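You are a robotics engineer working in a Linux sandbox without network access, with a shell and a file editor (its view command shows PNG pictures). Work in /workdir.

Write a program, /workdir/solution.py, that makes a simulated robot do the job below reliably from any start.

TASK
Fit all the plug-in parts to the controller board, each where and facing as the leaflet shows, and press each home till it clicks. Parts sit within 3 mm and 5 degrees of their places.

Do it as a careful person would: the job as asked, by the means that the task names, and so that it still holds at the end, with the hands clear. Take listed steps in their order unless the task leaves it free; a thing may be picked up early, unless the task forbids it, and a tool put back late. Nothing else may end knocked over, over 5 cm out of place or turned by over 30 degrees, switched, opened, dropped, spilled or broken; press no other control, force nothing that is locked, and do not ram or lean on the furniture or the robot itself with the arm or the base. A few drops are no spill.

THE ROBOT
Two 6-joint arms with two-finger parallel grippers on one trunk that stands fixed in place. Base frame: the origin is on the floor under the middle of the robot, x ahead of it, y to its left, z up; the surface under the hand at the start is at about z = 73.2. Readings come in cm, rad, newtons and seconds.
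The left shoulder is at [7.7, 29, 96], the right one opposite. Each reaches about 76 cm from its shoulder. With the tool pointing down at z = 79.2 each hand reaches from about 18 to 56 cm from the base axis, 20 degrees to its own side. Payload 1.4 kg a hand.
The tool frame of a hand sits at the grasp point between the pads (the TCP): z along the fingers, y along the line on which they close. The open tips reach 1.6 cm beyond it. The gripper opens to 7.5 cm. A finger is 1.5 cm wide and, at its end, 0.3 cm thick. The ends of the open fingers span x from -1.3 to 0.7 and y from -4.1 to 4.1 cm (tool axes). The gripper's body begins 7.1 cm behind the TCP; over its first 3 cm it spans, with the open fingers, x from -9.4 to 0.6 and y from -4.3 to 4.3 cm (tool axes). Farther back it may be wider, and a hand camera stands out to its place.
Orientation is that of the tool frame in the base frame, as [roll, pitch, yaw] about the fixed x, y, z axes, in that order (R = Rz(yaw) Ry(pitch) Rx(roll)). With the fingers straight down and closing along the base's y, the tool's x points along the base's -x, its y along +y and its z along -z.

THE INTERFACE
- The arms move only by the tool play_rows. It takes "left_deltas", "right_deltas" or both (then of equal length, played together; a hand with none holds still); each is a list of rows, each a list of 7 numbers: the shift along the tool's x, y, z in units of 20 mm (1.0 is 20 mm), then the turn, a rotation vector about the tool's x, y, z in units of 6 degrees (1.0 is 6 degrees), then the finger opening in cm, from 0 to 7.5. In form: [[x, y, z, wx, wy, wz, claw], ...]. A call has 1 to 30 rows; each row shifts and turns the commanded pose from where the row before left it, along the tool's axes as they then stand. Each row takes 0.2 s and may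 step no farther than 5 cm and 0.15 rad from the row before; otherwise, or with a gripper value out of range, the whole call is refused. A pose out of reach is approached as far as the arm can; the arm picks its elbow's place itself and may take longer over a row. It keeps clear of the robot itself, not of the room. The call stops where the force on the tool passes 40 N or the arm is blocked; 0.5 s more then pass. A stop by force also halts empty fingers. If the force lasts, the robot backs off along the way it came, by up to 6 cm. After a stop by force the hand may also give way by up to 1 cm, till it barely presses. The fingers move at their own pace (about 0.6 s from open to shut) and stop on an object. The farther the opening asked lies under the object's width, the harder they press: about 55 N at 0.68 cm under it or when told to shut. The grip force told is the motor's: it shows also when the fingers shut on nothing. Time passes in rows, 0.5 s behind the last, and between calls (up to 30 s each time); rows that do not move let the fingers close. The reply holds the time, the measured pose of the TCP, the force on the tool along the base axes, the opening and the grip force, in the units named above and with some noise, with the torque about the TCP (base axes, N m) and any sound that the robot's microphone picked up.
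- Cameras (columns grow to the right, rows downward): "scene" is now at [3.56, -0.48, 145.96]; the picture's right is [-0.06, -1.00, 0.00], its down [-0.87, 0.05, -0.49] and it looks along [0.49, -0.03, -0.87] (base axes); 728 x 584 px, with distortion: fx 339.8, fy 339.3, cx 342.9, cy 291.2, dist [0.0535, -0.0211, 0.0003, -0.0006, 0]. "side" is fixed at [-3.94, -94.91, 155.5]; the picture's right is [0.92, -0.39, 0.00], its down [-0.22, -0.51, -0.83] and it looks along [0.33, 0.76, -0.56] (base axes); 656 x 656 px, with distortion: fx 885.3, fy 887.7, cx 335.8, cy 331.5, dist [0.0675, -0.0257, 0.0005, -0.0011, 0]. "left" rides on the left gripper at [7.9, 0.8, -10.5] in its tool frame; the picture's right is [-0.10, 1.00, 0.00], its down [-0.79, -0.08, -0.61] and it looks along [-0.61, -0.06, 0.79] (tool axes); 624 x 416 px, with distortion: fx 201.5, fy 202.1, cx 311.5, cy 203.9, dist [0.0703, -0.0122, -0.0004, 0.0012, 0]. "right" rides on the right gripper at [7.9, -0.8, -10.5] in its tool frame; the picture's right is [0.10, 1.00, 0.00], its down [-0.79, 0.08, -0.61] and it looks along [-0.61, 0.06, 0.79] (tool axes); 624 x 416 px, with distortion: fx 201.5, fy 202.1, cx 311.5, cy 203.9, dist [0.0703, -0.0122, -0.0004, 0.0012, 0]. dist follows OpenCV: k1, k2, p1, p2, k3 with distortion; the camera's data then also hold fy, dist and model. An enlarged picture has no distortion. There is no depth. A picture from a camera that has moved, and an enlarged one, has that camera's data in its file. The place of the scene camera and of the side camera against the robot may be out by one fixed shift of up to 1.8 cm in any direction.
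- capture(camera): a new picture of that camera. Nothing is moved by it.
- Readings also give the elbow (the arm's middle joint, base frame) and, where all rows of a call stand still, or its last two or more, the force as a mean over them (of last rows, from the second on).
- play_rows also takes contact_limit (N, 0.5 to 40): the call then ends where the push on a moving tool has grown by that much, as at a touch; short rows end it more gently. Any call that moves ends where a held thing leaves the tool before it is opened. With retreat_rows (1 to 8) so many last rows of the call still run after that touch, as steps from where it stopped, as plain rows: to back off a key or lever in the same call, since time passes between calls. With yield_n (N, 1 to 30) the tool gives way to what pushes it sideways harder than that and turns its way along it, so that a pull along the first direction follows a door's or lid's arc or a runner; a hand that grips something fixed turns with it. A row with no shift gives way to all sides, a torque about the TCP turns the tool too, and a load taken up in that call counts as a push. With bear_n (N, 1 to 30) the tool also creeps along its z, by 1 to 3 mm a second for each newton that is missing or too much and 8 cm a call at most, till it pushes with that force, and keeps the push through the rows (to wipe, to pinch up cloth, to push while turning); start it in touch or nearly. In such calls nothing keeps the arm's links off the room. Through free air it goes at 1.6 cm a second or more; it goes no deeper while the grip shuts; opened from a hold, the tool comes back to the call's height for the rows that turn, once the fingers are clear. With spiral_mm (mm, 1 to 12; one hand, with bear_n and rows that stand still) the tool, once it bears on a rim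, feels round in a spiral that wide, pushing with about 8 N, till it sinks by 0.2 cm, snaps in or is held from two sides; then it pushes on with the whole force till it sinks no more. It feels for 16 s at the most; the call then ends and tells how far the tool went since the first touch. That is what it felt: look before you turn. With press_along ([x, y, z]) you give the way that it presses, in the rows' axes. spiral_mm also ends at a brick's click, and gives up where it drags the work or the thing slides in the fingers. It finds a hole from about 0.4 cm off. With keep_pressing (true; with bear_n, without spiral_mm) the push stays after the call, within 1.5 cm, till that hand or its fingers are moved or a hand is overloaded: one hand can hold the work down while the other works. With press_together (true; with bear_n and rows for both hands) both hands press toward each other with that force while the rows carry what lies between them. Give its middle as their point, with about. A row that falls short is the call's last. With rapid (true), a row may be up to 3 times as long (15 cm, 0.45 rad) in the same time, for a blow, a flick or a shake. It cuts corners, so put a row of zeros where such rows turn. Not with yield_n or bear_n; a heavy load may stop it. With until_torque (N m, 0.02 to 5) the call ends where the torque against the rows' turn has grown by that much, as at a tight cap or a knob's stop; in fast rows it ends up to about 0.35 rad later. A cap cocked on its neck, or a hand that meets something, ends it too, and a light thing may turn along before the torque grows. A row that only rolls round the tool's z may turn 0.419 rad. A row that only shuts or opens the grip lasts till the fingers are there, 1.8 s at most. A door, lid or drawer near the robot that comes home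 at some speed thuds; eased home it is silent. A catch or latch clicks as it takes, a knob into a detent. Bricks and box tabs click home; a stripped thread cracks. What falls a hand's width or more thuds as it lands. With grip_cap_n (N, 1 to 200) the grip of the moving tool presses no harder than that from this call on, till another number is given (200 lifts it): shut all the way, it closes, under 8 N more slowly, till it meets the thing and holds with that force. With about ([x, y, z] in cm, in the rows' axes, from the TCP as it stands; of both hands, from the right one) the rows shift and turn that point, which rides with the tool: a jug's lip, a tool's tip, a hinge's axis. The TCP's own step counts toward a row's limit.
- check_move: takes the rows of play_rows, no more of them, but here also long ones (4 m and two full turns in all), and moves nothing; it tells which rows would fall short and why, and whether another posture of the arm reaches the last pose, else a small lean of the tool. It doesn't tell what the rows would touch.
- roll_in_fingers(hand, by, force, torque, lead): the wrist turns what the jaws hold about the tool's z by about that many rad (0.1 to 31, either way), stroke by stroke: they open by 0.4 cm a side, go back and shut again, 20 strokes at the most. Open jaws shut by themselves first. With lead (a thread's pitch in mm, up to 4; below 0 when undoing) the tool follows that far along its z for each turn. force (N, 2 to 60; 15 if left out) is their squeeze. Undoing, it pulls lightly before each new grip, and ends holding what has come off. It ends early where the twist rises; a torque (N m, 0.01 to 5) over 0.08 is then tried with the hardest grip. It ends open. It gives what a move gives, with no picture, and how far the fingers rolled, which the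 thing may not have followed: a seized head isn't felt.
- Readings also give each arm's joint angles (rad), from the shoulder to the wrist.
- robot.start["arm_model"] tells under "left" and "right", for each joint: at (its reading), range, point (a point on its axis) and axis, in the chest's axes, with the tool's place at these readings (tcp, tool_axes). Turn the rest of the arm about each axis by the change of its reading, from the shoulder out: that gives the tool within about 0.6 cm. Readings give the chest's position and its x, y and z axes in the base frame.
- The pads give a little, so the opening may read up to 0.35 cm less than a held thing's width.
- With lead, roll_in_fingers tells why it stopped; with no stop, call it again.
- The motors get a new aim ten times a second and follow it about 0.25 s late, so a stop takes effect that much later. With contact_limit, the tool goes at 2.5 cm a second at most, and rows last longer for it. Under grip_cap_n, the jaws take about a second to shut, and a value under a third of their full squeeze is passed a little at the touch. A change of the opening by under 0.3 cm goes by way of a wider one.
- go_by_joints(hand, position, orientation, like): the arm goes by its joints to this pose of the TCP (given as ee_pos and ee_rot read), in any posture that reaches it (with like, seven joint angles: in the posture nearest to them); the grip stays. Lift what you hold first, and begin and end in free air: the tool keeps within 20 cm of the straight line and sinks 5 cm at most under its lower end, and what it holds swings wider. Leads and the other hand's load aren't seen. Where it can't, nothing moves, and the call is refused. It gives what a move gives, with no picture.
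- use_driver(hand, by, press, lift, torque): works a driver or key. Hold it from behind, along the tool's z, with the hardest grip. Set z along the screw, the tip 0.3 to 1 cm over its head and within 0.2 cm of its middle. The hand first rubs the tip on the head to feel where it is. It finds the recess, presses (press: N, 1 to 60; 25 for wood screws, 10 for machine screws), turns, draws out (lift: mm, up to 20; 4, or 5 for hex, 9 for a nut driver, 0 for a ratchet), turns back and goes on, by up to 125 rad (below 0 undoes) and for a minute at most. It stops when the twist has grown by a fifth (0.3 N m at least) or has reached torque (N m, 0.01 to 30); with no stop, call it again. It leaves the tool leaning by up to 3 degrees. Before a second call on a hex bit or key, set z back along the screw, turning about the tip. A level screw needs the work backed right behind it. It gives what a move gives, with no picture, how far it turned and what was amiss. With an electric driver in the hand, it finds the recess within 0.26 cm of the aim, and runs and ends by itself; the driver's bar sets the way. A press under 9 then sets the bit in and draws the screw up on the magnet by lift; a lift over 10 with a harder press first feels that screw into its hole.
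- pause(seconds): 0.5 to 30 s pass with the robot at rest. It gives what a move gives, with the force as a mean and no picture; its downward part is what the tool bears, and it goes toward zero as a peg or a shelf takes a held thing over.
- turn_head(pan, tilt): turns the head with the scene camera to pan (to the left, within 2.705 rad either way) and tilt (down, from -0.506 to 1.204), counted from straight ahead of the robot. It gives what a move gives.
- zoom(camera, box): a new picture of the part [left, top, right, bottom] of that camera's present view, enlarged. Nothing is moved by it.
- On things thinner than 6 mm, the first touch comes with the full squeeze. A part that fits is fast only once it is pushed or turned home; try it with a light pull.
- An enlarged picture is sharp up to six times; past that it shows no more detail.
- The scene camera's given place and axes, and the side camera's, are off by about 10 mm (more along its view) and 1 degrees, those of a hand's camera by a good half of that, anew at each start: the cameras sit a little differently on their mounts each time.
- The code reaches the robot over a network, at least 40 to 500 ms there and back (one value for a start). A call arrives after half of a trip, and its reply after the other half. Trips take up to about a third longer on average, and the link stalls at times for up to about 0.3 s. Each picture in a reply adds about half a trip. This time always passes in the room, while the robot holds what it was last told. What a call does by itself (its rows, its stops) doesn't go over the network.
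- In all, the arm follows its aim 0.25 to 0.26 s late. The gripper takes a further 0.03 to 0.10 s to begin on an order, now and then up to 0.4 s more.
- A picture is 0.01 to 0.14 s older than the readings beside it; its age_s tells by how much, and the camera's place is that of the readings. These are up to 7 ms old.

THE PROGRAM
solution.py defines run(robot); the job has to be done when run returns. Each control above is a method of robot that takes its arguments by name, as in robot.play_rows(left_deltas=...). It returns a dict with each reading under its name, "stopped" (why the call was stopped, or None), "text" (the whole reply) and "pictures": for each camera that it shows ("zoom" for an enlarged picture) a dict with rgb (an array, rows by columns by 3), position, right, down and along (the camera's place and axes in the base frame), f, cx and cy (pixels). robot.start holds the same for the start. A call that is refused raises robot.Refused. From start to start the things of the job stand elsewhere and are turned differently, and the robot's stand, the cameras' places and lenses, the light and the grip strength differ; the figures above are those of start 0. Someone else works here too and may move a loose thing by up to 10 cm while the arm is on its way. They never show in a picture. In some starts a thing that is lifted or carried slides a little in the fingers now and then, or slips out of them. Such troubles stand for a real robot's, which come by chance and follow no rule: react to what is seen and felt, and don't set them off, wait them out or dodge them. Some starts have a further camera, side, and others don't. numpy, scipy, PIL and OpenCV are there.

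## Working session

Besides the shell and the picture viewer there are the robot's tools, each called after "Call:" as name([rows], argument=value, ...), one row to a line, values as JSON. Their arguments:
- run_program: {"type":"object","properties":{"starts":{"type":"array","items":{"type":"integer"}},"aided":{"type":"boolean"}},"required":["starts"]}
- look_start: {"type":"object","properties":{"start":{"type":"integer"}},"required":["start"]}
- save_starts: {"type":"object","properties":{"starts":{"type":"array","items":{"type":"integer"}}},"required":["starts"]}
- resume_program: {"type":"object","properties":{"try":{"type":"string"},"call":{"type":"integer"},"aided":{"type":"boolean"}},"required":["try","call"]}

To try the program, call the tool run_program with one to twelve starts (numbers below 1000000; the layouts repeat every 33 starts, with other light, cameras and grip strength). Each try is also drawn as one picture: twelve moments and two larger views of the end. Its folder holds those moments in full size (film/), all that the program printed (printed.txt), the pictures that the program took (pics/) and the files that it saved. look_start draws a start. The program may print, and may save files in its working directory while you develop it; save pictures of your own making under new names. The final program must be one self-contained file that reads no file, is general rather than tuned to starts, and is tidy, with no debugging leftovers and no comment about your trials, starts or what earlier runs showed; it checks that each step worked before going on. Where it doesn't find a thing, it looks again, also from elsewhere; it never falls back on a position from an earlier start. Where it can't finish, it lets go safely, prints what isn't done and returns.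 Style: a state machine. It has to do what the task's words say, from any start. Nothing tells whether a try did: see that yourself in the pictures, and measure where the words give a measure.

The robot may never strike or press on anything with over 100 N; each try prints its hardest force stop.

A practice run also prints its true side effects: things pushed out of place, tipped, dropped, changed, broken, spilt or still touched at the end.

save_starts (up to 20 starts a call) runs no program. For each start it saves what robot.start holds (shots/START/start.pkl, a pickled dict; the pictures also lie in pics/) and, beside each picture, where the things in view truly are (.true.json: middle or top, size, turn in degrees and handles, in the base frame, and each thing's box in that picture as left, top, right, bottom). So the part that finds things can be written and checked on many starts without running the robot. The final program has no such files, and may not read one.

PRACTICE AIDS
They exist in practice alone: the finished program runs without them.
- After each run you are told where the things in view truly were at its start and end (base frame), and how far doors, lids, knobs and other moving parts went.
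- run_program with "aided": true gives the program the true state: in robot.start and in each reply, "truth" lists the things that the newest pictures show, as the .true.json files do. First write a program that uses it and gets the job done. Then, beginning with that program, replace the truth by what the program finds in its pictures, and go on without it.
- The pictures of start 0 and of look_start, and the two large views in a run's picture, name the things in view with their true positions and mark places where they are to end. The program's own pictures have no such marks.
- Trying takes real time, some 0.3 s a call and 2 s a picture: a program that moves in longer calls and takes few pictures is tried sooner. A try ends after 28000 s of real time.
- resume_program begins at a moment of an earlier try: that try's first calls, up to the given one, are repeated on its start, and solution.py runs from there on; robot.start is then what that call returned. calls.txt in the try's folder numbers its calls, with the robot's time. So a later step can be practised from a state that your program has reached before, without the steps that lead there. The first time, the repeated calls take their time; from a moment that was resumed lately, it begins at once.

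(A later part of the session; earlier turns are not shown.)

```bash
cd /workdir; cat src/things.py
```

```text
from vision import *

# ---------------------------------------------------------------- the board and its parts
# Axes of the board and of a fitted part: x to the right, y to the back, z up.
# The board's origin is the middle of its top; a part's is the middle of its pins' ends.

BOARD_HEIGHT = 2.06
DRIVER_PLACES = (-4.5, -1.5, 1.5, 4.5)


def box(x, y, width, depth, z0, z1, material, weight=1.0):
    return x - width / 2, x + width / 2, y - depth / 2, y + depth / 2, z0, z1, material, weight


def socket(x, y, width, depth, height, slot_width, slot_depth, material):
    wall_x, wall_y = (width - slot_width) / 2, (depth - slot_depth) / 2
    return ([box(x, y + s * (depth - wall_y) / 2, width, wall_y, 0, height, material) for s in (-1, 1)] +
            [box(x + s * (width - wall_x) / 2, y, wall_x, slot_depth, 0, height, material) for s in (-1, 1)])


def board_model():
    boxes = [box(0, 0, 18.0, 12.28, -0.16, 0, "pcb"), box(0, -0.25, 20.9, 14.8, -BOARD_HEIGHT, -1.26, "steel", 0)]
    for s in (-1, 1):
        boxes += [box(11.6 * s, -0.25, 2.3, 2.4, -BOARD_HEIGHT, -1.7, "steel", 0),
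                  box(11.75 * s, -0.25, 0.9, 0.9, -1.7, -1.35, "silver", 0), box(7.0 * s, 3.62, 1.41, 1.41, 0, 1.16, "white")]
        boxes += socket(-5.0, -0.374 + 0.888 * s, 5.07, 0.548, 0.79, 4.77, 0.17, "white")
    for x, colour in zip(DRIVER_PLACES, ("blue", "blue", "blue", "purple")):
        for s, material in ((-1, "red"), (1, colour)):
            boxes += socket(x + 0.638 * s, 3.62, 0.544, 2.256, 0.785, 0.19, 1.89, material)
    boxes.append(box(0.8, -0.27, 1.72, 2.3, 0, 1.06, "white"))
    boxes += socket(5.805, -0.366, 2.8, 0.64, 1.34, 2.53, 0.26, "white")
    for x, width, material in ((-6.6, 2.366, "green"), (-3.41, 1.859, "orange"), (-0.505, 1.343, "grey")):
        boxes += socket(x, -4.576, width, 1.027, 1.064, width - 0.342, 0.685, material)
    for x in (3.0, 6.407):
        boxes += socket(x, -4.566, 1.865, 0.526, 0.86, 1.55, 0.21, "white") + [box(x, -4.566, 0.3, 0.21, 0, 0.86, "white")]
    return Model(boxes)


def driver_model(colour):
    boxes = [box(0, 0, 1.515, 2.03, 0.86, 1.015, colour), (-0.7575, -0.425, -1.015, 1.015, 1.015, 1.15, "red"),
             box(0.15, 0, 1.1, 1.38, 1.015, 1.34, colour)]
    boxes += [box(0.15 + 0.2465 * i, 0, 0.114, 1.38, 1.34, 2.32, colour) for i in range(-2, 3)]
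    for s, material in ((-1, "red"), (1, "black")):
        boxes.append(box(0.635 * s, 0, 0.25, 2.03, 0.61, 0.86, material))
        boxes += [box(0.635 * s, 0.254 * (i - 3.5), 0.064, 0.064, 0, 0.61, "gold", 0.4) for i in range(8)]
    return Model(boxes)


def processor_model():
    boxes = [box(0, 0, 5.1, 2.11, 0.87, 1.03, "blue"), (-2.01, 0.78, -0.83, 0.83, 1.03, 1.79, "silver"),
             (1.12, 2.44, -0.8, 0.8, 1.03, 1.22, "white")]
    for s in (-1, 1):
        boxes.append(box(0, 0.889 * s, 4.85, 0.25, 0.62, 0.87, "black"))
        boxes += [box(0.254 * (i - 9), 0.889 * s, 0.064, 0.064, 0, 0.62, "gold", 0.3) for i in range(19)]
    return Model(boxes)


def relay_model():
    return Model([box(0, 0, 1.53, 2.25, 0.92, 3.4, "yellow"), box(0, 0.735, 1.35, 0.543, 3.3, 3.404, "black"),
                  box(0, -0.63, 0.5, 0.08, 0, 0.92, "gold", 0.5)] +
                 [box(0.407 * s, 0.59, 0.08, 0.467, 0, 0.92, "gold", 0.5) for s in (-1, 1)])


def card_model():
    return Model([box(0, 0, 2.4, 0.206, 0, 3.2, "black"), (-1.045, 1.045, -0.107, 0, 1.35, 3.09, "white")])


def plug_model(poles, colour):
    boxes = [box(0, 0, 0.5 * poles + 0.09, 1.48, 0.79, 2.05, colour), box(0, 0.14, 0.5 * poles - 0.06, 0.61, 0, 0.79, colour)]
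    for x in 0.5 * (np.arange(poles) - (poles - 1) / 2):
        boxes += [box(x, 0.332, 0.345, 0.52, 2.0, 2.054, "black"), box(x, -0.74, 0.3, 0.04, 1.43, 1.72, "silver", 0.1)]
    return Model(boxes)


def fuse_model(colour):
    return Model([box(0, 0, 1.87, 0.39, 0.68, 1.8, colour), box(0, 0, 1.9, 0.48, 1.8, 1.93, colour)] +
                 [box(0.48 * s, 0, 0.51, 0.065, 0, 0.68, "silver") for s in (-1, 1)])


def bridge_model():
    boxes = [box(0, 0, 15.4, 4.35, 2.77, 3.12, "orange")]
    for s in (-1, 1):
        boxes += [box(7.0 * s, 0, 1.3, 2.15, 0.92, 2.77, "orange"), box(7.0 * s, 0, 0.5, 0.5, 0, 0.92, "orange", 0.3),
                  box(2.61 * s, 0, 3.93, 3.93, 3.12, 4.08, "black")]
    return Model(boxes)


def resting_turns(model):
    """The turns that lay a model on each side on which it can lie."""
    volumes = (model.hi - model.lo).prod(1)
    middle = volumes @ (model.lo + model.hi) / 2 / volumes.sum()
    planes = ConvexHull(model.corners).equations
    gaps = -(planes[:, :3] @ middle + planes[:, 3])
    downs = [np.array([0.0, 0.0, -1.0])]
    for k in np.argsort(gaps):
        down = planes[k, :3]
        if (gaps[k] * planes[:, :3] @ down - gaps).max() < 1e-6 and max(down @ d for d in downs) < 0.98:
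            downs.append(down)
    return [tool_frame(-down, np.eye(3)[1 if abs(down[1]) < 0.7 else 2]).T for down in downs]


class Kind:
    """A kind of part: its shape, how deep it goes into its socket and where it may be gripped.

    A grip is a box (x0, x1, y0, y1, z0, z1) and the axes along which the fingers may close on it.
    give is about how far it sinks into its socket under a light push."""

    def __init__(self, name, model, depth, grips, reversible=False, give=0.07):
        self.name, self.model, self.depth, self.grips = name, model, depth, grips
        self.reversible, self.give = reversible, give
        areas = np.sort(model.hi - model.lo, axis=1)[:, 1:].prod(1)
        shares = np.bincount(model.material, areas) / areas.sum()
        self.colour = shares.argmax()
        self.shares = {m: share for m, share in enumerate(shares) if share > 0.07}
        self.drab = np.ptp(COLOURS[self.colour]) < 20
        self.rests = resting_turns(model)
        self.feet = model.corners[model.corners[:, 2] < 0.01]
        self.stands = np.ptp(self.feet[:, 1]) > 0.55


def driver_kind(colour):
    return Kind(colour + " driver", driver_model(colour), 0.61,
                [((-0.4, 0.7, -0.69, 0.69, 1.15, 2.32), (0, 1)), ((-0.7575, 0.7575, -1.015, 1.015, 0.55, 1.1), (0, 1))])


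def plug_kind(poles, colour):
    half = 0.25 * poles + 0.045
    return Kind(colour + " plug", plug_model(poles, colour), 0.8, [((-half, half, -0.74, 0.74, 0.79, 2.05), (0, 1))])


def fuse_kind(colour):
    return Kind(colour + " fuse", fuse_model(colour), 0.68, [((-0.95, 0.95, -0.24, 0.24, 0.68, 1.93), (0, 1))], True)


BOARD = board_model()
STANDOFFS = np.array([(8.5 * s, 5.65 * t) for s in (-1, 1) for t in (-1, 1)])
KINDS = {kind.name: kind for kind in (
    driver_kind("blue"), driver_kind("purple"),
    Kind("processor", processor_model(), 0.62,
         [((-2.01, 0.78, -0.83, 0.83, 1.03, 1.79), (1,)), ((-2.0, 2.0, -1.055, 1.055, 0.55, 1.03), (1,)),
          ((-2.55, 2.55, -1.055, 1.055, 0.85, 1.05), (0,))]),
    Kind("relay", relay_model(), 0.92, [((-0.765, 0.765, -1.125, 1.125, 0.92, 3.4), (0, 1))]),
    Kind("card", card_model(), 1.15, [((-1.2, 1.2, -0.107, 0.107, 0.0, 3.2), (0, 1))], give=0.35),
    plug_kind(4, "green"), plug_kind(3, "orange"), plug_kind(2, "grey"), fuse_kind("red"), fuse_kind("green"),
    Kind("bridge", bridge_model(), 0.92,
         [((-5.2, 5.2, -2.175, 2.175, 2.77, 3.12), (1,))] +
         [((x - 1.965, x + 1.965, -1.965, 1.965, low, 4.08), (axis,)) for x in (-2.61, 2.61) for low, axis in ((3.12, 1), (2.77, 2))],
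         True, give=0.18))}

# The leaflet's steps in their order: the place's name, the part, and where its origin ends on the board.
STEPS = (
    ("X", "blue driver", (-4.5, 3.62, 0.175)), ("Y", "blue driver", (-1.5, 3.62, 0.175)),
    ("Z", "blue driver", (1.5, 3.62, 0.175)), ("E", "purple driver", (4.5, 3.62, 0.175)),
    ("CPU", "processor", (-5.0, -0.374, 0.17)), ("HEAT", "relay", (0.8, -0.32, 0.14)),
    ("CARD", "card", (5.805, -0.366, 0.19)), ("POWER", "green plug", (-6.6, -4.716, 0.26)),
    ("BED", "orange plug", (-3.41, -4.716, 0.26)), ("FAN", "grey plug", (-0.505, -4.716, 0.26)),
    ("10 A", "red fuse", (3.0, -4.566, 0.18)), ("30 A", "green fuse", (6.407, -4.566, 0.18)),
    ("posts", "bridge", (0.0, 3.62, 0.24)))


def board_with(steps):
    """The board's model with the parts of these steps in their places, less their pins."""
    boxes = list(BOARD.boxes)
    for _, name, place in steps:
        boxes += [(*(np.array(b[:6]) + np.repeat(place, 2)), *b[6:]) for b in KINDS[name].model.boxes if b[5] > KINDS[name].depth]
    return Model(boxes)


# ---------------------------------------------------------------- the gripper (tool axes)

TIP = 1.6
# Sections through a finger: z, the least and the greatest x, and its thickness behind the pad.
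FINGER = ((1.6, -0.63, 0.45, 0.3), (0.0, -1.94, 0.5, 0.51), (-1.4, -3.2, 0.54, 0.74), (-3.5, -5.5, 0.6, 1.6),
          (-4.6, -9.4, 0.65, 2.4), (-5.7, -9.4, 0.7, 2.6))
# The outline of a finger as the hand's own camera sees it.
FINGER_OUTLINE = np.array([(-2.41, 0, -0.7), (-1.94, 0, 0), (-1.43, 0, 0.6), (-0.61, 0, 1.58), (0.32, 0, 1.6),
                           (0.4, 0.13, 1.6), (0.4, 0.24, 1.6), (0.45, 0.3, 1.39), (0.5, 0.51, 0),
                           (0.54, 0.74, -1.38), (0.6, 1.59, -3.5)])


class Hull:
    """The convex hull of some points, grown by a margin."""

    def __init__(self, points, margin=0.0):
        planes = np.unique(ConvexHull(points).equations.round(4), axis=0)
        self.normals, self.levels = planes[:, :3], margin - planes[:, 3]

    def depths(self, C, rays):
        room = self.levels - self.normals @ inv(C)[:3, 3]
        rate = rays @ C[:3, :3] @ self.normals.T
        reach = room / np.where(np.abs(rate) < 1e-9, 1e-9, rate)
        near, far = np.where(rate < 0, reach, 0).max(1), np.where(rate >= 0, reach, np.inf).min(1)
        return np.where(near < far, near, np.inf)

    def gap(self, x, y, z):
        """About how far points lie outside."""
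        gap = -np.inf
        for (a, b, c), level in zip(self.normals.tolist(), self.levels.tolist()):
            gap = np.maximum(gap, a * x + b * y + c * z - level)
        return gap


def finger_hulls(side):
    corners = [[(x, side * y, z) for x in (x0, x1) for y in (0, thick)] for z, x0, x1, thick in FINGER]
    return [Hull(sum(corners[:3], []), 0.04), Hull(sum(corners[2:4], []), 0.1), Hull(sum(corners[3:], []), 0.1)]


def finger_section(z):
    """A finger's least and greatest x and its thickness at z."""
    table = np.array(FINGER)[::-1]
    return [np.interp(z, table[:, 0], table[:, k]) for k in (1, 2, 3)]


def finger_points(levels, spacing):
    """Points on both fingers, as x, y, z and the side (-1 or 1) to which they move with the opening."""
    points = []
    for z in levels:
        x0, x1, thick = finger_section(z)
        points += [(x, side * y, z, side) for x in np.linspace(x0, x1, int((x1 - x0) / spacing) + 2)
                   for y in (0, thick) for side in (-1, 1)]
    return np.array(points, np.float32)


def ring(x, z, radius):
    return np.array([(x + radius * math.cos(a), radius * math.sin(a), z) for a in np.arange(8) * math.pi / 4])


FINGER_HULLS = {side: finger_hulls(side) for side in (-1, 1)}
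PALM = np.array([(x, y, z) for x in np.linspace(-9.4, 0.7, 7) for y in np.linspace(-4.5, 4.5, 6) for z in (-5.7, -8.5)])
WRIST = np.vstack([ring(-4.4, -12, 2.9), ring(-4.4, -16.5, 4.5), ring(-4.4, -21, 4.5)])
CAMERA_BLOCK = np.vstack([(6.7, -2.2, -13.2) + CORNERS * (3.0, 4.4, 3.2), [(3.5, -1.5, -9.5), (3.5, 1.5, -9.5)]])
BODY_HULLS = [Hull(points, 0.1) for points in (PALM, WRIST, CAMERA_BLOCK)]
TIP_POINTS = finger_points((1.6, 1.25, 0.8, 0.3, -0.4, -1.4), 0.42)
BODY_POINTS = np.vstack([finger_points((-2.4, -3.5, -4.6), 1.6),
                         np.pad(np.vstack([PALM, WRIST, CAMERA_BLOCK]), ((0, 0), (0, 1)))]).astype(np.float32)
CAMERA_PLACE = np.array([7.9, 0.0, -10.5])


def gripper_hulls(T, width):
    """The hulls of a gripper at a pose, each with its own pose."""
    return [(hull, T) for hull in BODY_HULLS] + [(hull, T @ pose(None, (0, side * width / 2, 0)))
                                                 for side in (-1, 1) for hull in FINGER_HULLS[side]]
```

```bash
cd /workdir; cat src/finder.py
```

```text
from scene import *

# ---------------------------------------------------------------- finding a part in a picture

ANY_SHADE, UPPER_SHADE, SIDE_SHADE = np.array([(0.3, 1.2), (1.9, 1.0), (0.7, 0.55)], np.float32)
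SUNK = 1.1
BLACK, WHITE = MATERIAL_INDEX["black"], MATERIAL_INDEX["white"]


def likeness(misfit):
    return 1 / (1 + (misfit / 1.1) ** 3)


def render(model, T, C, rays):
    """The depth along each ray and the look of what it meets: twice the material, plus one on an upper face."""
    depth, hit, face = model.cast(C, rays)
    upper = T[2, face // 2] * (2 * (face % 2) - 1) > 0.6
    return depth, np.where(hit >= 0, 2 * model.material[hit] + upper, -1)


class Evidence:
    """For a grid over part of a picture: how much better each material explains it than what is known to be there."""

    def __init__(self, picture, camera, low, high, step, known, distance):
        self.picture, self.camera, self.step = picture, camera, step
        self.uv = grid(low, high, step)
        self.rays = picture.rays(self.uv)
        self.rgb = sum(picture.sample(self.uv + 0.25 * step * np.array(d)) for d in ((1, 1), (1, -1), (-1, 1), (-1, -1))) / 4
        self.depth, look = np.full(self.uv.shape[:2], np.inf), np.full(self.uv.shape[:2], -1)
        self.blind = ~picture.inside(self.uv) | (self.rgb.max(2) < 1)
        for thing in known:
            C = inv(camera) @ thing.T
            near = within(picture, thing.model, C, self.uv)
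            if near.any():
                depth, looks = render(thing.model, thing.T, C, self.rays[near])
                look[near] = np.where(depth < self.depth[near], looks, look[near])
                self.depth[near] = np.minimum(depth, self.depth[near])
                self.blind[near] |= np.isfinite(depth) & thing.rough
        for blocker, C in picture.blockers:
            self.blind |= np.isfinite(blocker.depths(C, self.rays.reshape(-1, 3))).reshape(self.blind.shape)
        around = self.surroundings(picture.f / distance)
        self.bounce = 0.65 + 0.35 * around[0] / (around[0] @ GREY + 1)[..., None]
        self.usual = np.max([likeness(1.7 * tint_misfit(self.rgb, colour, ANY_SHADE, 0.2)) for colour in around], axis=0)
        self.usual = np.maximum(self.usual, self.stripes(distance))
        self.usual[cv2.erode((look >= 0).astype(np.uint8), np.ones((3, 3))) > 0] = 0
        for k in np.unique(look[look >= 0]):
            near = cv2.dilate((look == k).astype(np.uint8), np.ones((3, 3))) > 0
            shade = SHADES[k // 2] * (1 if k % 2 else SIDE_SHADE)
            misfit = tint_misfit(self.rgb[near], COLOURS[k // 2], shade, 0.25)
            self.usual[near] = np.maximum(self.usual[near], likeness(misfit * (1.5 if k % 2 else 0.9)))
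        self.foam, self.gains = look == 2 * MATERIAL_INDEX["pink"] + 1, {}

    def surroundings(self, pixels_per_cm):
        """The prevailing colours at three places around each point."""
        picture = self.picture
        if picture.backdrop is None:
            shrink = int(pixels_per_cm / 3) + 1
            small = np.minimum(picture.image[shrink // 2::shrink, shrink // 2::shrink], 255).astype(np.uint8)
            padded = cv2.copyMakeBorder(small, *[20] * 4, cv2.BORDER_REFLECT)
            picture.backdrop = cv2.medianBlur(padded, 27)[20:-20, 20:-20].astype(np.float32), shrink
        small, shrink = picture.backdrop
        return [cv2.remap(small, (self.uv / shrink + side).astype(np.float32), None, cv2.INTER_LINEAR,
                          borderMode=cv2.BORDER_REPLICATE) for side in ((0, 3), (6, -4), (-6, -4))]

    def stripes(self, distance):
        """How well each point is explained as part of a long seam or edge of the table."""
        V = inv(self.camera)
        P = self.rays * np.minimum((TABLE_GUESS - self.camera[2, 3]) / np.minimum(self.rays @ self.camera[2, :3], -1e-3),
                                   3 * distance)[..., None]
        best = 0
        for axis in V[:3, :2].T:
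            ends = [self.picture.sample(self.picture.project(P + d * axis)) for d in (-9.0, 9.0)]
            best = np.maximum(best, np.minimum(*(likeness(1.7 * tint_misfit(self.rgb, c, ANY_SHADE, 0.2)) for c in ends)))
        return best

    def gain(self, material, upper):
        if (material, upper) not in self.gains:
            colour = COLOURS[material] if upper else COLOURS[material] * self.bounce
            like = likeness(tint_misfit(self.rgb, colour, SHADES[material] * (UPPER_SHADE if upper else SIDE_SHADE)))
            self.gains[material, upper] = np.where(self.blind, 0, like - np.maximum(self.usual, 0.3)).astype(np.float32)
        return self.gains[material, upper]

    def surplus(self, material):
        return np.maximum(np.maximum(self.gain(material, 0), self.gain(material, 1)), 0)


def spots(evidence, kind, shares, distance, allowed, count):
    """The pixels around which patches of a part's size and of these colours are left unexplained."""
    sigma = 0.4 * kind.model.radius * evidence.picture.f / distance / evidence.step
    amount = 1.0
    for material, share in shares.items():
        surplus = evidence.surplus(material) * allowed
        patches = cv2.GaussianBlur(surplus, (0, 0), sigma) - cv2.GaussianBlur(surplus, (0, 0), 2.5 * sigma)
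        amount = amount * (np.maximum(patches, 0) + 0.005) ** (share ** 0.5 / sum(s ** 0.5 for s in shares.values()))
    found, least = [], max(0.1 * amount.max(), 0.012)
    while len(found) < count and amount.max() > least:
        v, u = np.unravel_index(amount.argmax(), amount.shape)
        found.append(evidence.uv[v, u])
        cv2.circle(amount, (int(u), int(v)), int(2.4 * sigma), 0, -1)
    return found


class Sighting:
    """A part's pose in the base frame, with how well its areas and its edges agree with the picture."""

    def __init__(self, T, areas, edges):
        self.T, self.areas, self.edges, self.score = T, areas, edges, areas + edges


class Search:
    """The search for one kind of part around a pixel, in every way that it can lie."""

    def __init__(self, kind, picture, camera, pixel, bench, known):
        self.kind, self.model, self.picture, self.camera, self.known = kind, kind.model, picture, camera, known
        self.ray = camera[:3, :3] @ picture.rays(pixel)
        distance = (bench.table + 1.5 - camera[2, 3]) / self.ray[2]
        self.cell = self.model.radius ** 0.7 / 17
        self.play = int(0.45 * self.model.radius / self.cell)
        step = self.cell * picture.f / distance
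        half = (1.45 * self.model.radius / self.cell + self.play + 4) * step
        self.seen = Evidence(picture, camera, pixel - half, pixel + half, step, known, distance)
        self.gains = np.zeros((2 * len(MATERIALS) + 1,) + self.seen.depth.shape, np.float32)
        for m in np.unique(self.model.material):
            self.gains[2 * m:2 * m + 2] = self.seen.gain(m, 0), self.seen.gain(m, 1)
        self.gains[-1] = -0.5 * self.seen.surplus(kind.colour)
        if kind.colour == BLACK:
            level, visible = self.seen.rgb.mean(2), ~self.seen.blind
            for upper, dark in enumerate((45, 85)):
                light = np.clip(level / dark - 1, 0, 0.5) * visible
                self.gains[2 * BLACK + upper] = np.clip(self.gains[2 * BLACK + upper], -0.15, 0.15) - cv2.erode(light, np.ones((5, 5)))
                self.gains[2 * WHITE + upper] = np.maximum(self.gains[2 * WHITE + upper], 1.5 * light - 0.5 * visible)
            self.gains[-1] = -0.25 * self.seen.surplus(BLACK) - 0.5 * self.seen.surplus(WHITE)
        a, b, c = self.model.high - self.model.low
        self.area = (a * b + b * c + a * c) / 3
        self.floors = self.find_floors(bench)

    def on_ray(self, z, ray=None):
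        ray = self.ray if ray is None else ray
        return self.camera[:3, 3] + ray * (z - self.camera[2, 3]) / ray[2]

    def find_floors(self, bench):
        """The heights of the surfaces that the part may lie on here."""
        around = grid((-0.8, -0.8), (0.9, 0.9), 0.2).reshape(-1, 2)
        floors = []
        for z in bench.table + np.array([0.0, 0.8, Bench.FOAM_HEIGHT, BOARD_HEIGHT, BOARD_HEIGHT + 0.9]):
            heights = np.concatenate([bench.relief.at(self.on_ray(z + h)[:2] + around) for h in (0.3, 1.2)])
            if np.mean(np.abs(heights - z) < 0.25) > 0.08:
                floors.append(z)
        return [(z, z > bench.table + 1.2) for z in floors or [bench.table]]

    def rate(self, T, play):
        """How well the areas agree at the best small shift of the pose T, and the pose so shifted."""
        seen, C = self.seen, inv(self.camera) @ T
        corners = (self.picture.project(apply(C, self.model.outline)) - seen.uv[0, 0]) / seen.step
        limits = np.array(seen.depth.shape[::-1]) - play
        (u0, v0), (u1, v1) = (np.clip(c, play, limits).astype(int) for c in (corners.min(0) - 2, corners.max(0) + 4))
        if min(u1 - u0, v1 - v0) < 3:
            return -1.0, T
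        depth, look = (a.reshape(v1 - v0, -1) for a in render(self.model, T, C, seen.rays[v0:v1, u0:u1].reshape(-1, 3)))
        v, u = np.nonzero(cv2.dilate((look >= 0).astype(np.uint8), np.ones((5, 5))))
        look, depth = look[v, u], np.where(look >= 0, depth, 0)[v, u]
        shifts = grid((-play, -play), (play + 1, play + 1), 2 if play > 3 else 1).reshape(-1, 2)
        v, u = v + v0 + shifts[:, 1:], u + u0 + shifts[:, :1]
        scores = (self.gains[look, v, u] * (depth < seen.depth[v, u] + 0.05)).sum(1) * self.cell ** 2 / self.area
        middle = apply(C, self.model.centre)
        ray = self.picture.rays(self.picture.project(middle) + seen.step * shifts[scores.argmax()])
        middle = apply(T, self.model.centre)
        return scores.max(), shifted(T, self.on_ray(middle[2], self.camera[:3, :3] @ ray) - middle)

    def lying(self, R, floor, ray=None):
        """The pose with the turn R, its middle on the ray and its lowest point on the floor."""
        z = floor - ((self.model.corners - self.model.centre) @ R[2]).min()
        return pose(R, self.on_ray(z, ray) - R @ self.model.centre)

    def climb(self, score, T, floor):
        for step in (0.2, 0.2, 0.2, 0.1, 0.1):
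            ray = apply(T, self.model.centre) - self.camera[:3, 3]
            tries = [self.rate(self.lying(rot(s * step * axis) @ T[:3, :3], floor, ray), 2) for axis in np.eye(3) for s in (-1, 1)]
            score, T = max(tries + [(score + 0.01, T)], key=lambda t: t[0])
        return T

    def polish(self, T, firm):
        """Fit the edges from the pose T on; firm keeps its tilt."""
        picture, V = self.picture, inv(self.camera)
        blockers, picture.blockers = picture.blockers, picture.blockers + [
            (thing.model, V @ thing.T) for thing in self.known
            if np.linalg.norm(thing.middle - T[:3, 3]) < thing.model.radius + self.model.radius + 2]
        tilt, first = 0.03 if firm else 0.2, max(2.5, 1.8 * self.seen.step)
        got = fit(self.model, [(picture, self.camera)], T, (first, 0.7 * first, 2.5, 2, 2),
                  (T, information((tilt, tilt, 0.5), (2, 2, 0.15 if firm else 0.4))), max(2.5, self.seen.step))
        picture.blockers = blockers
        return Sighting(got.T, self.rate(got.T, 0)[0], got.support * min(1.0, got.count / 40))

    def best(self, keep=5):
        """The best sightings, the best one first."""
        tries = []
        for k, rest in enumerate(self.kind.rests):
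            floors = [z for z, _ in self.floors] + [z - SUNK for z, soft in self.floors if soft and k == 0]
            for floor in floors:
                for yaw in np.arange(0, math.pi * (1 if self.kind.reversible and abs(rest[2, 2]) > 0.9 else 2), math.pi / 9):
                    tries.append((*self.rate(self.lying(rz(yaw) @ rest, floor), self.play), floor))
        tries.sort(key=lambda t: -t[0])
        chosen = []
        for score, T, floor in tries:
            if len(chosen) < keep and all(angle_between(T, c[1]) > 0.6 or abs(floor - c[2]) > 0.5 for c in chosen):
                chosen.append((*self.rate(T, 2), floor))
        found = [self.polish(T, True) for _, T, _ in chosen]
        if max(s.edges for s in found) < 0.7:
            for sighting in (self.polish(self.climb(*c), False) for c in chosen):
                sighting.score -= 0.06
                found.append(sighting)
        return sorted(found, key=lambda s: -s.score)


class Sweep:
    """The search for several parts all over a picture."""

    SURE, DOUBTFUL = 1.08, 0.6

    def __init__(self, picture, camera, bench, known, distance):
        self.picture, self.camera, self.bench, self.distance = picture, camera, bench, distance
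        self.known, self.tried = bench.things + known, []
        step = max(2, round(0.15 * picture.f / distance))
        self.seen = Evidence(picture, camera, np.zeros(2), picture.size, step, self.known, distance)
        rays = self.seen.rays @ camera[:3, :3].T
        P = camera[:3, 3] + rays * (bench.table - camera[2, 3]) / np.minimum(rays[..., 2:], -1e-3)
        x, y, _ = np.moveaxis(apply(inv(bench.board.T), P), 2, 0)
        self.allowed = (np.abs(x) < 52) & (y > -23) & (P[..., 0] < 78)

    def claim(self, thing):
        self.known.append(thing)
        C = inv(self.camera) @ thing.T
        near = within(self.picture, thing.model, C, self.seen.uv)
        self.allowed[near] &= ~np.isfinite(thing.model.depths(C, self.seen.rays[near]))

    def confirm(self, part):
        """Whether a part is still seen in its pose."""
        V, distance = inv(self.camera), np.linalg.norm(part.middle - self.camera[:3, 3])
        search = Search(part.kind, self.picture, self.camera, self.picture.project(apply(V, part.middle)), self.bench, self.known)
        start = self.camera @ best_shift(part.model, self.picture, V @ part.T, 0.6 * self.picture.f / distance, 3.0)
        sighting = search.polish(start, True)
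        if sighting.score < 0.95 or angle_between(sighting.T, part.T) > 0.2:
            return False
        self.claim(part)
        return True

    def pixels(self, kind, thorough):
        """Where to search for a kind of part; for a drab one in the foams first."""
        plain = [{m: 1.0} for m in kind.shares if m != BLACK]
        tries = [(shares, self.allowed, 4) for shares in plain] if thorough else [(kind.shares, self.allowed, 3)]
        if kind.drab and not thorough:
            tries.insert(0, (plain[0], self.allowed & self.seen.foam, 1))
        for shares, allowed, count in tries:
            for pixel in spots(self.seen, kind, shares, self.distance, allowed, count):
                if not any(k is kind and np.linalg.norm(p - pixel) < 4 * self.seen.step for k, p in self.tried):
                    self.tried.append((kind, pixel))
                    yield pixel

    def sightings(self, part, thorough):
        for pixel in self.pixels(part.kind, thorough):
            sighting = Search(part.kind, self.picture, self.camera, pixel, self.bench, self.known).best(4)[0]
            middle = apply(sighting.T, part.model.centre)
            if sighting.T[2, 2] > 0.95:
                sighting.score += 0.2 if self.bench.in_foam(middle) else 0.06
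            if all(np.linalg.norm(middle - p) > 1.2 for p in part.ghosts):
                yield sighting

    def find(self, parts):
        """Set the poses of the parts that are seen; gives those that are not."""
        missing, doubtful = sorted(parts, key=lambda part: (part.kind.drab, -part.model.radius)), []
        for thorough in (False, True):
            for part in list(missing):
                for sighting in self.sightings(part, thorough):
                    if sighting.score > self.SURE + 0.2 * part.kind.drab:
                        part.T, part.score = sighting.T, sighting.score
                        self.claim(part)
                        missing.remove(part)
                        break
                    doubtful.append((sighting, part.kind))
        for sighting, kind in sorted(doubtful, key=lambda d: -d[0].score):
            part, middle = next((p for p in missing if p.kind is kind), None), apply(sighting.T, kind.model.centre)
            taken = any(np.linalg.norm(thing.middle - middle) < 1.5 for thing in self.known if isinstance(thing, Part))
            if part is not None and sighting.score > self.DOUBTFUL and not taken:
                part.T, part.score = sighting.T, sighting.score
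                self.claim(part)
                missing.remove(part)
        return missing
```

```bash
cd /workdir; cat src/scene.py; cat view.py | head -50; cat tr.py; cat tmp/h4.py
```

```text
from arms import *

# ---------------------------------------------------------------- the bench as the head's camera shows it

TABLE_GUESS = 73.2
SURVEY_F = 1650.0


def stitch(tiles):
    """One picture from enlarged pictures that share a camera pose."""
    spans = np.array([[-t.c / t.f, (t.size - 1 - t.c) / t.f] for t in tiles]) * SURVEY_F
    centre = -np.floor(spans[:, 0].min(0))
    width, height = (np.ceil(spans[:, 1].max(0)) + centre + 1).astype(int)
    rgb = np.zeros((height, width, 3), np.uint8)
    for t in tiles:
        s = SURVEY_F / t.f
        M = np.column_stack([s * np.eye(2), centre - s * t.c])
        seen = cv2.warpAffine(np.ones(t.rgb.shape[:2], np.uint8), M, (width, height), flags=cv2.INTER_NEAREST) > 0
        rgb[seen] = cv2.warpAffine(t.rgb, M, (width, height), flags=cv2.INTER_CUBIC, borderMode=cv2.BORDER_REPLICATE)[seen]
    return Picture(rgb, SURVEY_F, *centre, tiles[0].T)


def from_above(picture, camera, z, low, high, cell):
    """The picture laid onto the level plane z: rows go along the base's x, columns along its y."""
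    x, y = np.meshgrid(*(np.arange(a, b, cell) + cell / 2 for a, b in zip(low, high)), indexing="ij")
    return picture.sample(picture.project(apply(inv(camera), np.stack([x, y, np.full_like(x, z)], -1))))


def find_board(picture):
    """The board's fitted pose in the camera's frame."""
    low, cell, z = np.array([15.0, -45.0]), 0.3, TABLE_GUESS + BOARD_HEIGHT
    rgb = from_above(picture, picture.T, z, low, (70, 45), cell)
    green = ((rgb[..., 1] > 1.6 * rgb[..., 0]) & (rgb[..., 1] > 1.25 * rgb[..., 2])).astype(np.float32)
    x, y = np.meshgrid(*[np.arange(-45, 46) * cell] * 2, indexing="ij")
    found = []
    for yaw in np.radians(np.arange(-180, 0, 4)):
        beyond = np.maximum(np.abs(x * math.cos(yaw) + y * math.sin(yaw)) - 9, np.abs(y * math.cos(yaw) - x * math.sin(yaw)) - 6.1)
        shape = np.where(beyond < -1.2, 0.4, np.where(beyond < 0, 1.0, -1.0 * (beyond < 1.5)))
        score = cv2.filter2D(green, -1, shape.astype(np.float32), borderType=cv2.BORDER_CONSTANT)
        found.append((score.max(), yaw, low + cell * (np.array(np.unravel_index(score.argmax(), score.shape)) + 0.5)))
    _, yaw, middle = max(found, key=lambda f: f[0])
    tries = [find_near(BOARD, picture, inv(picture.T) @ pose(rz(yaw + turn), (*middle, z)), 24, (-0.04, 0, 0.04),
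                       information(0.03, 2.0), 4.0) for turn in (0, math.pi)]
    return max(tries, key=lambda f: f.support)


def white_gains(picture, C):
    """The colour gains that bring the board's white parts to their usual shade; None if too few are in view."""
    uv = grid(np.zeros(2), picture.size, 3).reshape(-1, 2)
    uv = uv[within(picture, BOARD, C, uv)]
    rays = picture.rays(uv)
    depth, hit, face = BOARD.cast(C, rays)
    white = (hit >= 0) & (BOARD.material[hit] == MATERIAL_INDEX["white"]) & (face == 5)
    white[white] = ~picture.hidden(rays[white] * depth[white, None])
    if white.sum() < 40:
        return None
    u, v = uv[white].astype(int).T
    rgb = picture.rgb[v, u].astype(float)
    level = rgb.sum(1)
    return 200 / np.median(rgb[(level >= np.percentile(level, 55)) & (level <= np.percentile(level, 90))], axis=0)


def grid(low, high, step):
    return np.stack(np.meshgrid(*(np.arange(a, b, step) for a, b in zip(low, high))), -1)


def within(picture, model, C, uv):
    corners = picture.project(apply(C, model.outline))
    return np.all((uv >= corners.min(0)) & (uv <= corners.max(0)), axis=-1)


class Relief:
    """A map of the greatest height over each spot of the table."""

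    LOW, SHAPE, CELL = np.array([5.0, -68.0]), (820, 1360), 0.1

    def __init__(self, heights):
        self.heights, self.grown = heights, {}

    def with_things(self, things):
        heights = self.heights.copy()
        for thing in things:
            window, tops = thing.tops()
            np.maximum(heights[window], tops, out=heights[window])
        return Relief(heights)

    def heights_at(self, x, y, margin=0.0):
        """The greatest height within a margin of each spot."""
        if margin not in self.grown:
            n = 2 * round(margin / self.CELL) + 1
            self.grown[margin] = cv2.dilate(self.heights, cv2.getStructuringElement(cv2.MORPH_ELLIPSE, (n, n))).ravel()
        rows, columns = (np.clip((v - float(low)) / self.CELL, 0, n - 1).astype(np.int32)
                         for v, low, n in zip((x, y), self.LOW, self.SHAPE))
        return self.grown[margin][rows * self.SHAPE[1] + columns]

    def at(self, P, margin=0.0):
        return self.heights_at(P[..., 0], P[..., 1], margin)


class Thing:
    """A model at a pose T; that of a rough thing tells only what room it takes, not how it looks."""

    def __init__(self, model, T, rough=False):
        self.model, self.T, self.rough, self.mapped = model, T, rough, (None,)

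    @property
    def middle(self):
        return apply(self.T, self.model.centre)

    def tops(self):
        """The window of the relief map that the thing covers, and its heights there."""
        if self.mapped[0] is not self.T:
            cells = (apply(self.T, self.model.outline)[:, :2] - Relief.LOW) / Relief.CELL
            low, high = (np.clip(c, 0, Relief.SHAPE).astype(int) for c in (cells.min(0), cells.max(0) + 1))
            spots = Relief.LOW + (grid(low, high, 1).transpose(1, 0, 2) + 0.5) * Relief.CELL
            eye = self.middle + (0, 0, 500)
            rays = np.concatenate([(spots - eye[:2]) / 500, -np.ones(spots.shape[:2] + (1,))], -1)
            depth = self.model.depths(shifted(self.T, -eye), rays.reshape(-1, 3)).reshape(spots.shape[:2])
            self.mapped = self.T, np.s_[low[0]:high[0], low[1]:high[1]], (eye[2] - depth).astype(np.float32)
        return self.mapped[1:]


class Part(Thing):
    """A plug-in part. T is None while its place is unknown. Ghosts are places where it was wrongly thought to be.
    A failed grasp is an arm and a family of grasps, a failed pass two families."""

    def __init__(self, kind):
        super().__init__(kind.model, None)
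        self.kind, self.score, self.moves = kind, 0.0, 0
        self.ghosts, self.failed_grasps, self.failed_passes = [], [], []


class Bench:
    """What stands still: the table, the board, and the foams, trays and leaflets around it."""

    FOAM_HEIGHT, CLUTTER_HEIGHT, LEAFLET_LEAN, CELL = 1.5, 3.0, 0.32, 0.2

    def __init__(self, picture, camera, board):
        self.board, self.table = Thing(BOARD, board), board[2, 3] - BOARD_HEIGHT
        self.view = picture, camera
        r, g, b = np.moveaxis(self.from_above(self.FOAM_HEIGHT), 2, 0)
        self.foams = self.blocks((r > 1.22 * g) & (r < 1.7 * g) & (b > g) & (r > 120), "pink", 100, self.FOAM_HEIGHT)
        self.others = (self.blocks((r > 2.2 * g) & (r > 2.2 * b) & (g < 1.4 * b), "red", 25, self.CLUTTER_HEIGHT) +
                       self.blocks((g > 2.2 * b) & (r > g) & (r < 1.45 * g), "yellow", 17, self.CLUTTER_HEIGHT) +
                       self.leaflets())
        self.things = [self.board] + self.foams + self.others
        self.relief = Relief(np.full(Relief.SHAPE, self.table, np.float32)).with_things(self.things)

    def in_foam(self, point):
        return any(np.all(np.abs(apply(inv(foam.T), point)[:2]) < foam.model.high[:2]) for foam in self.foams)

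    def from_above(self, height):
        high = Relief.LOW + np.array(Relief.SHAPE) * Relief.CELL
        return from_above(*self.view, self.table + height, Relief.LOW, high, self.CELL)

    def regions(self, mask, least_area):
        """The corners (base frame) of the hulls around a mask's large regions."""
        mask = cv2.morphologyEx(mask.astype(np.uint8), cv2.MORPH_OPEN, np.ones((3, 3)))
        outlines = cv2.findContours(mask, cv2.RETR_EXTERNAL, cv2.CHAIN_APPROX_SIMPLE)[0]
        return [Relief.LOW + (cv2.approxPolyDP(cv2.convexHull(c), 1.0, True)[:, 0, ::-1] + 0.5) * self.CELL
                for c in outlines if cv2.contourArea(c) * self.CELL ** 2 > least_area]

    def blocks(self, mask, material, least_area, height):
        found = []
        for corners in self.regions(mask, least_area):
            middle, size, turn = cv2.minAreaRect(corners.astype(np.float32))
            if middle[0] > self.board.T[0, 3] - 18 and max(size) < 30:
                model = Model([box(0, 0, size[0] + self.CELL, size[1] + self.CELL, 0, height, material)])
                found.append(Thing(model, pose(rz(math.radians(turn)), (*middle, self.table)), material != "pink"))
        return found

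    def leaflets(self):
        rgb = self.from_above(0)
        found = []
        for corners in self.regions((rgb.min(2) > 110) & (np.ptp(rgb, axis=2) < 0.13 * rgb.max(2)), 60):
            edges = [(a, b) for a, b in zip(corners, np.roll(corners, 1, axis=0))
                     if abs(b[1] - a[1]) > 1.5 * abs(b[0] - a[0]) and self.board.T[0, 3] < (a[0] + b[0]) / 2 < corners[:, 0].mean()]
            if edges:
                a, b = sorted(max(edges, key=lambda e: abs(e[1][1] - e[0][1])), key=lambda p: -p[1])
                T = pose(rz(math.atan2(b[1] - a[1], b[0] - a[0])), (*a, self.table))
                along, behind = ((corners - a) @ T[:2, :2]).T
                along = along[np.abs(behind) < 1.0]
                model = Model([(along.min() - 0.2, along.max() + 0.2, -0.3, 1.1, 0, 29, "white")])
                found.append(Thing(model, T @ pose(rx(-self.LEAFLET_LEAN)), True))
        return found
"""view.py run out.jpg size cols n1 n2 ... : overlays of hand pictures (prefix r: raw, w: whole)"""
import sys;sys.path.insert(0,'/workdir/src')
from devlib import *
import job
from job import *
run=glob.glob('/workdir/runs/%s*'%sys.argv[1])[0];size=int(sys.argv[3]);cols=int(sys.argv[4])
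L=pickle.load(open(run+'/log.pkl','rb'));log={e['n']:e for e in L['log']}
def picture_of(run,n):
    F=sorted((f for f in glob.glob(run+'/pics/*.png') if not os.path.basename(f).startswith('000')),key=lambda f:int(os.path.basename(f).split('_')[0]))
    calls=[l.split()[:4] for l in open(run+'/calls.txt')]
    ns=[int(c[0].strip('.:')) for c in calls if len(c)>1 and any(w.startswith(('zoom','capture')) for w in c[1:])]
    return load(F[ns.index(n)])
if __name__=='__main__':
    ims=[]
    for a in sys.argv[5:]:
        n=int(a.lstrip('rw'));e=log[n];p=picture_of(run,n);items=[]
        if e['kind']:
            m=KINDS[e['kind']].model
            if 'C2' in e: items.append((m,e['C2']))
            elif e.get('found') is not None: items.append((m,inv(e['camera'])@e['found']))
            elif e.get('got') is not None: items.append((m,e['got']))
            elif e['T'] is not None: items.append((m,inv(e['camera'])@e['T']))
        if 'w' in a or not items: lo=np.zeros(2,int);hi=p.size
        else:
            uv=p.project(apply(items[0][1],m.outline));c=(uv.min(0)+uv.max(0))/2;h=np.ptp(uv,axis=0).max()*0.85
            lo=np.clip(c-h,0,p.size-60).astype(int);hi=np.clip(c+h,lo+60,p.size).astype(int)
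        if 'board' in e: items.append((board_with([STEPS[k] for k in e['fitted']]),e['board']))
        s=size/max(hi-lo)
        im=cv2.resize(p.rgb[lo[1]:hi[1],lo[0]:hi[0],::-1],None,fx=s,fy=s,interpolation=cv2.INTER_CUBIC)
        hulls=gripper_hulls(inv(e['mount']),e['width']);p.blockers=hulls[:1]+hulls[3:]
        if 'r' not in a:
            for k,(m,C) in enumerate(items):
                E=Edges(m,p,C,3);p.blockers.append((m,C))
                for q in (p.project(apply(C,E.P))-lo+.5)*s-.5: cv2.circle(im,(int(q[0]*16),int(q[1]*16)),12,[(0,255,255),(255,0,255)][k],-1,cv2.LINE_AA,4)
        ims.append(im)
    montage(ims,cols,'/workdir/tmp/'+sys.argv[2],sys.argv[5:])
"""tr.py RUN from to: fingertip place per call, in the frame of the last seen pose (or the board's with b)"""
from loc import *
run,L,log=opened(sys.argv[1]);np.set_printoptions(precision=2,suppress=True,linewidth=200)
for e in L['trace']:
    if int(sys.argv[2])<=e['n']<=int(sys.argv[3]):
        V=inv(e['board'] if sys.argv[4:] or e['seen'] is None else e['seen'])
        print(e['n'],e['hand'][0],e['state'],apply(V@e['tool'],[-.09,0,1.6]),'z',(V@e['tool'])[:3,2],'w',e['w'],'F',e['F'],'aim',(e['aim']*1000).round().astype(int))
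"""h4.py RUN n kind: why a pick is (in)feasible"""
import sys,time;sys.path.insert(0,'/workdir/tmp');sys.path.insert(0,'/workdir')
from p1 import arms,ps,gs
from loc import *
def setup(r,n,name):
    run,L,log=opened(r);e=log[min(log,key=lambda k:abs(k-n))];parts=others_of(e)
    if e['T'] is not None: q=Part(KINDS[e['kind']]);q.T=e['T'];parts.append(q)
    for a,er in zip(arms,L['errors']): a.errors=er
    b=L['bench'];q=[p for p in parts if p.kind.name==name][0];i=[s[1] for s in STEPS].index(name)
    S=b.board.T@pose(None,STEPS[i][2])
    return Planner(arms,b,q,[p for p in parts if p is not q],[S]+[S@pose(rz(np.pi))]*q.kind.reversible,True),q
if __name__=='__main__':
    pl,q=setup(sys.argv[1],int(sys.argv[2]),sys.argv[3]);g=pl.grasps
    print(q.middle,'yaw',np.degrees(np.arctan2(q.T[1,0],q.T[0,0])),'board',pl.bench.board.T[:3,3],'table',pl.bench.table,'low',apply(q.T,q.model.corners)[:,2].min())
    for a in arms:
        tools=q.T@g.G;k=np.flatnonzero((tools[:,2,2]<-.55)&(np.abs(tools[:,2,1])<.66));n0=len(k)
        rc=reach_costs(a,tools[k]);k=k[np.isfinite(rc)];n1=len(k)
        k=k[clearance(pl.relief,tools[k],g.width[k],BODY_POINTS,.8)>.4];n2=len(k)
        c=clearance(pl.relief,tools[k],g.width[k],TIP_POINTS,.1) if n2 else np.zeros(1)-9
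        co=pl.costs(a,g,q.T)
        print(a.hand,n0,n1,n2,'tip',c.max(),'best',co.min(),gs(g[[co.argmin()]]),'fit',pl.fitting[a].min())
    t0=time.time();print(ps(pl.pick_up()),time.time()-t0,'| snatch',ps(pl.snatch()))
    print({r:(len(s),round(min([x[2] for x in s]+[99]),1)) for r,s in pl.stages.items()})
```

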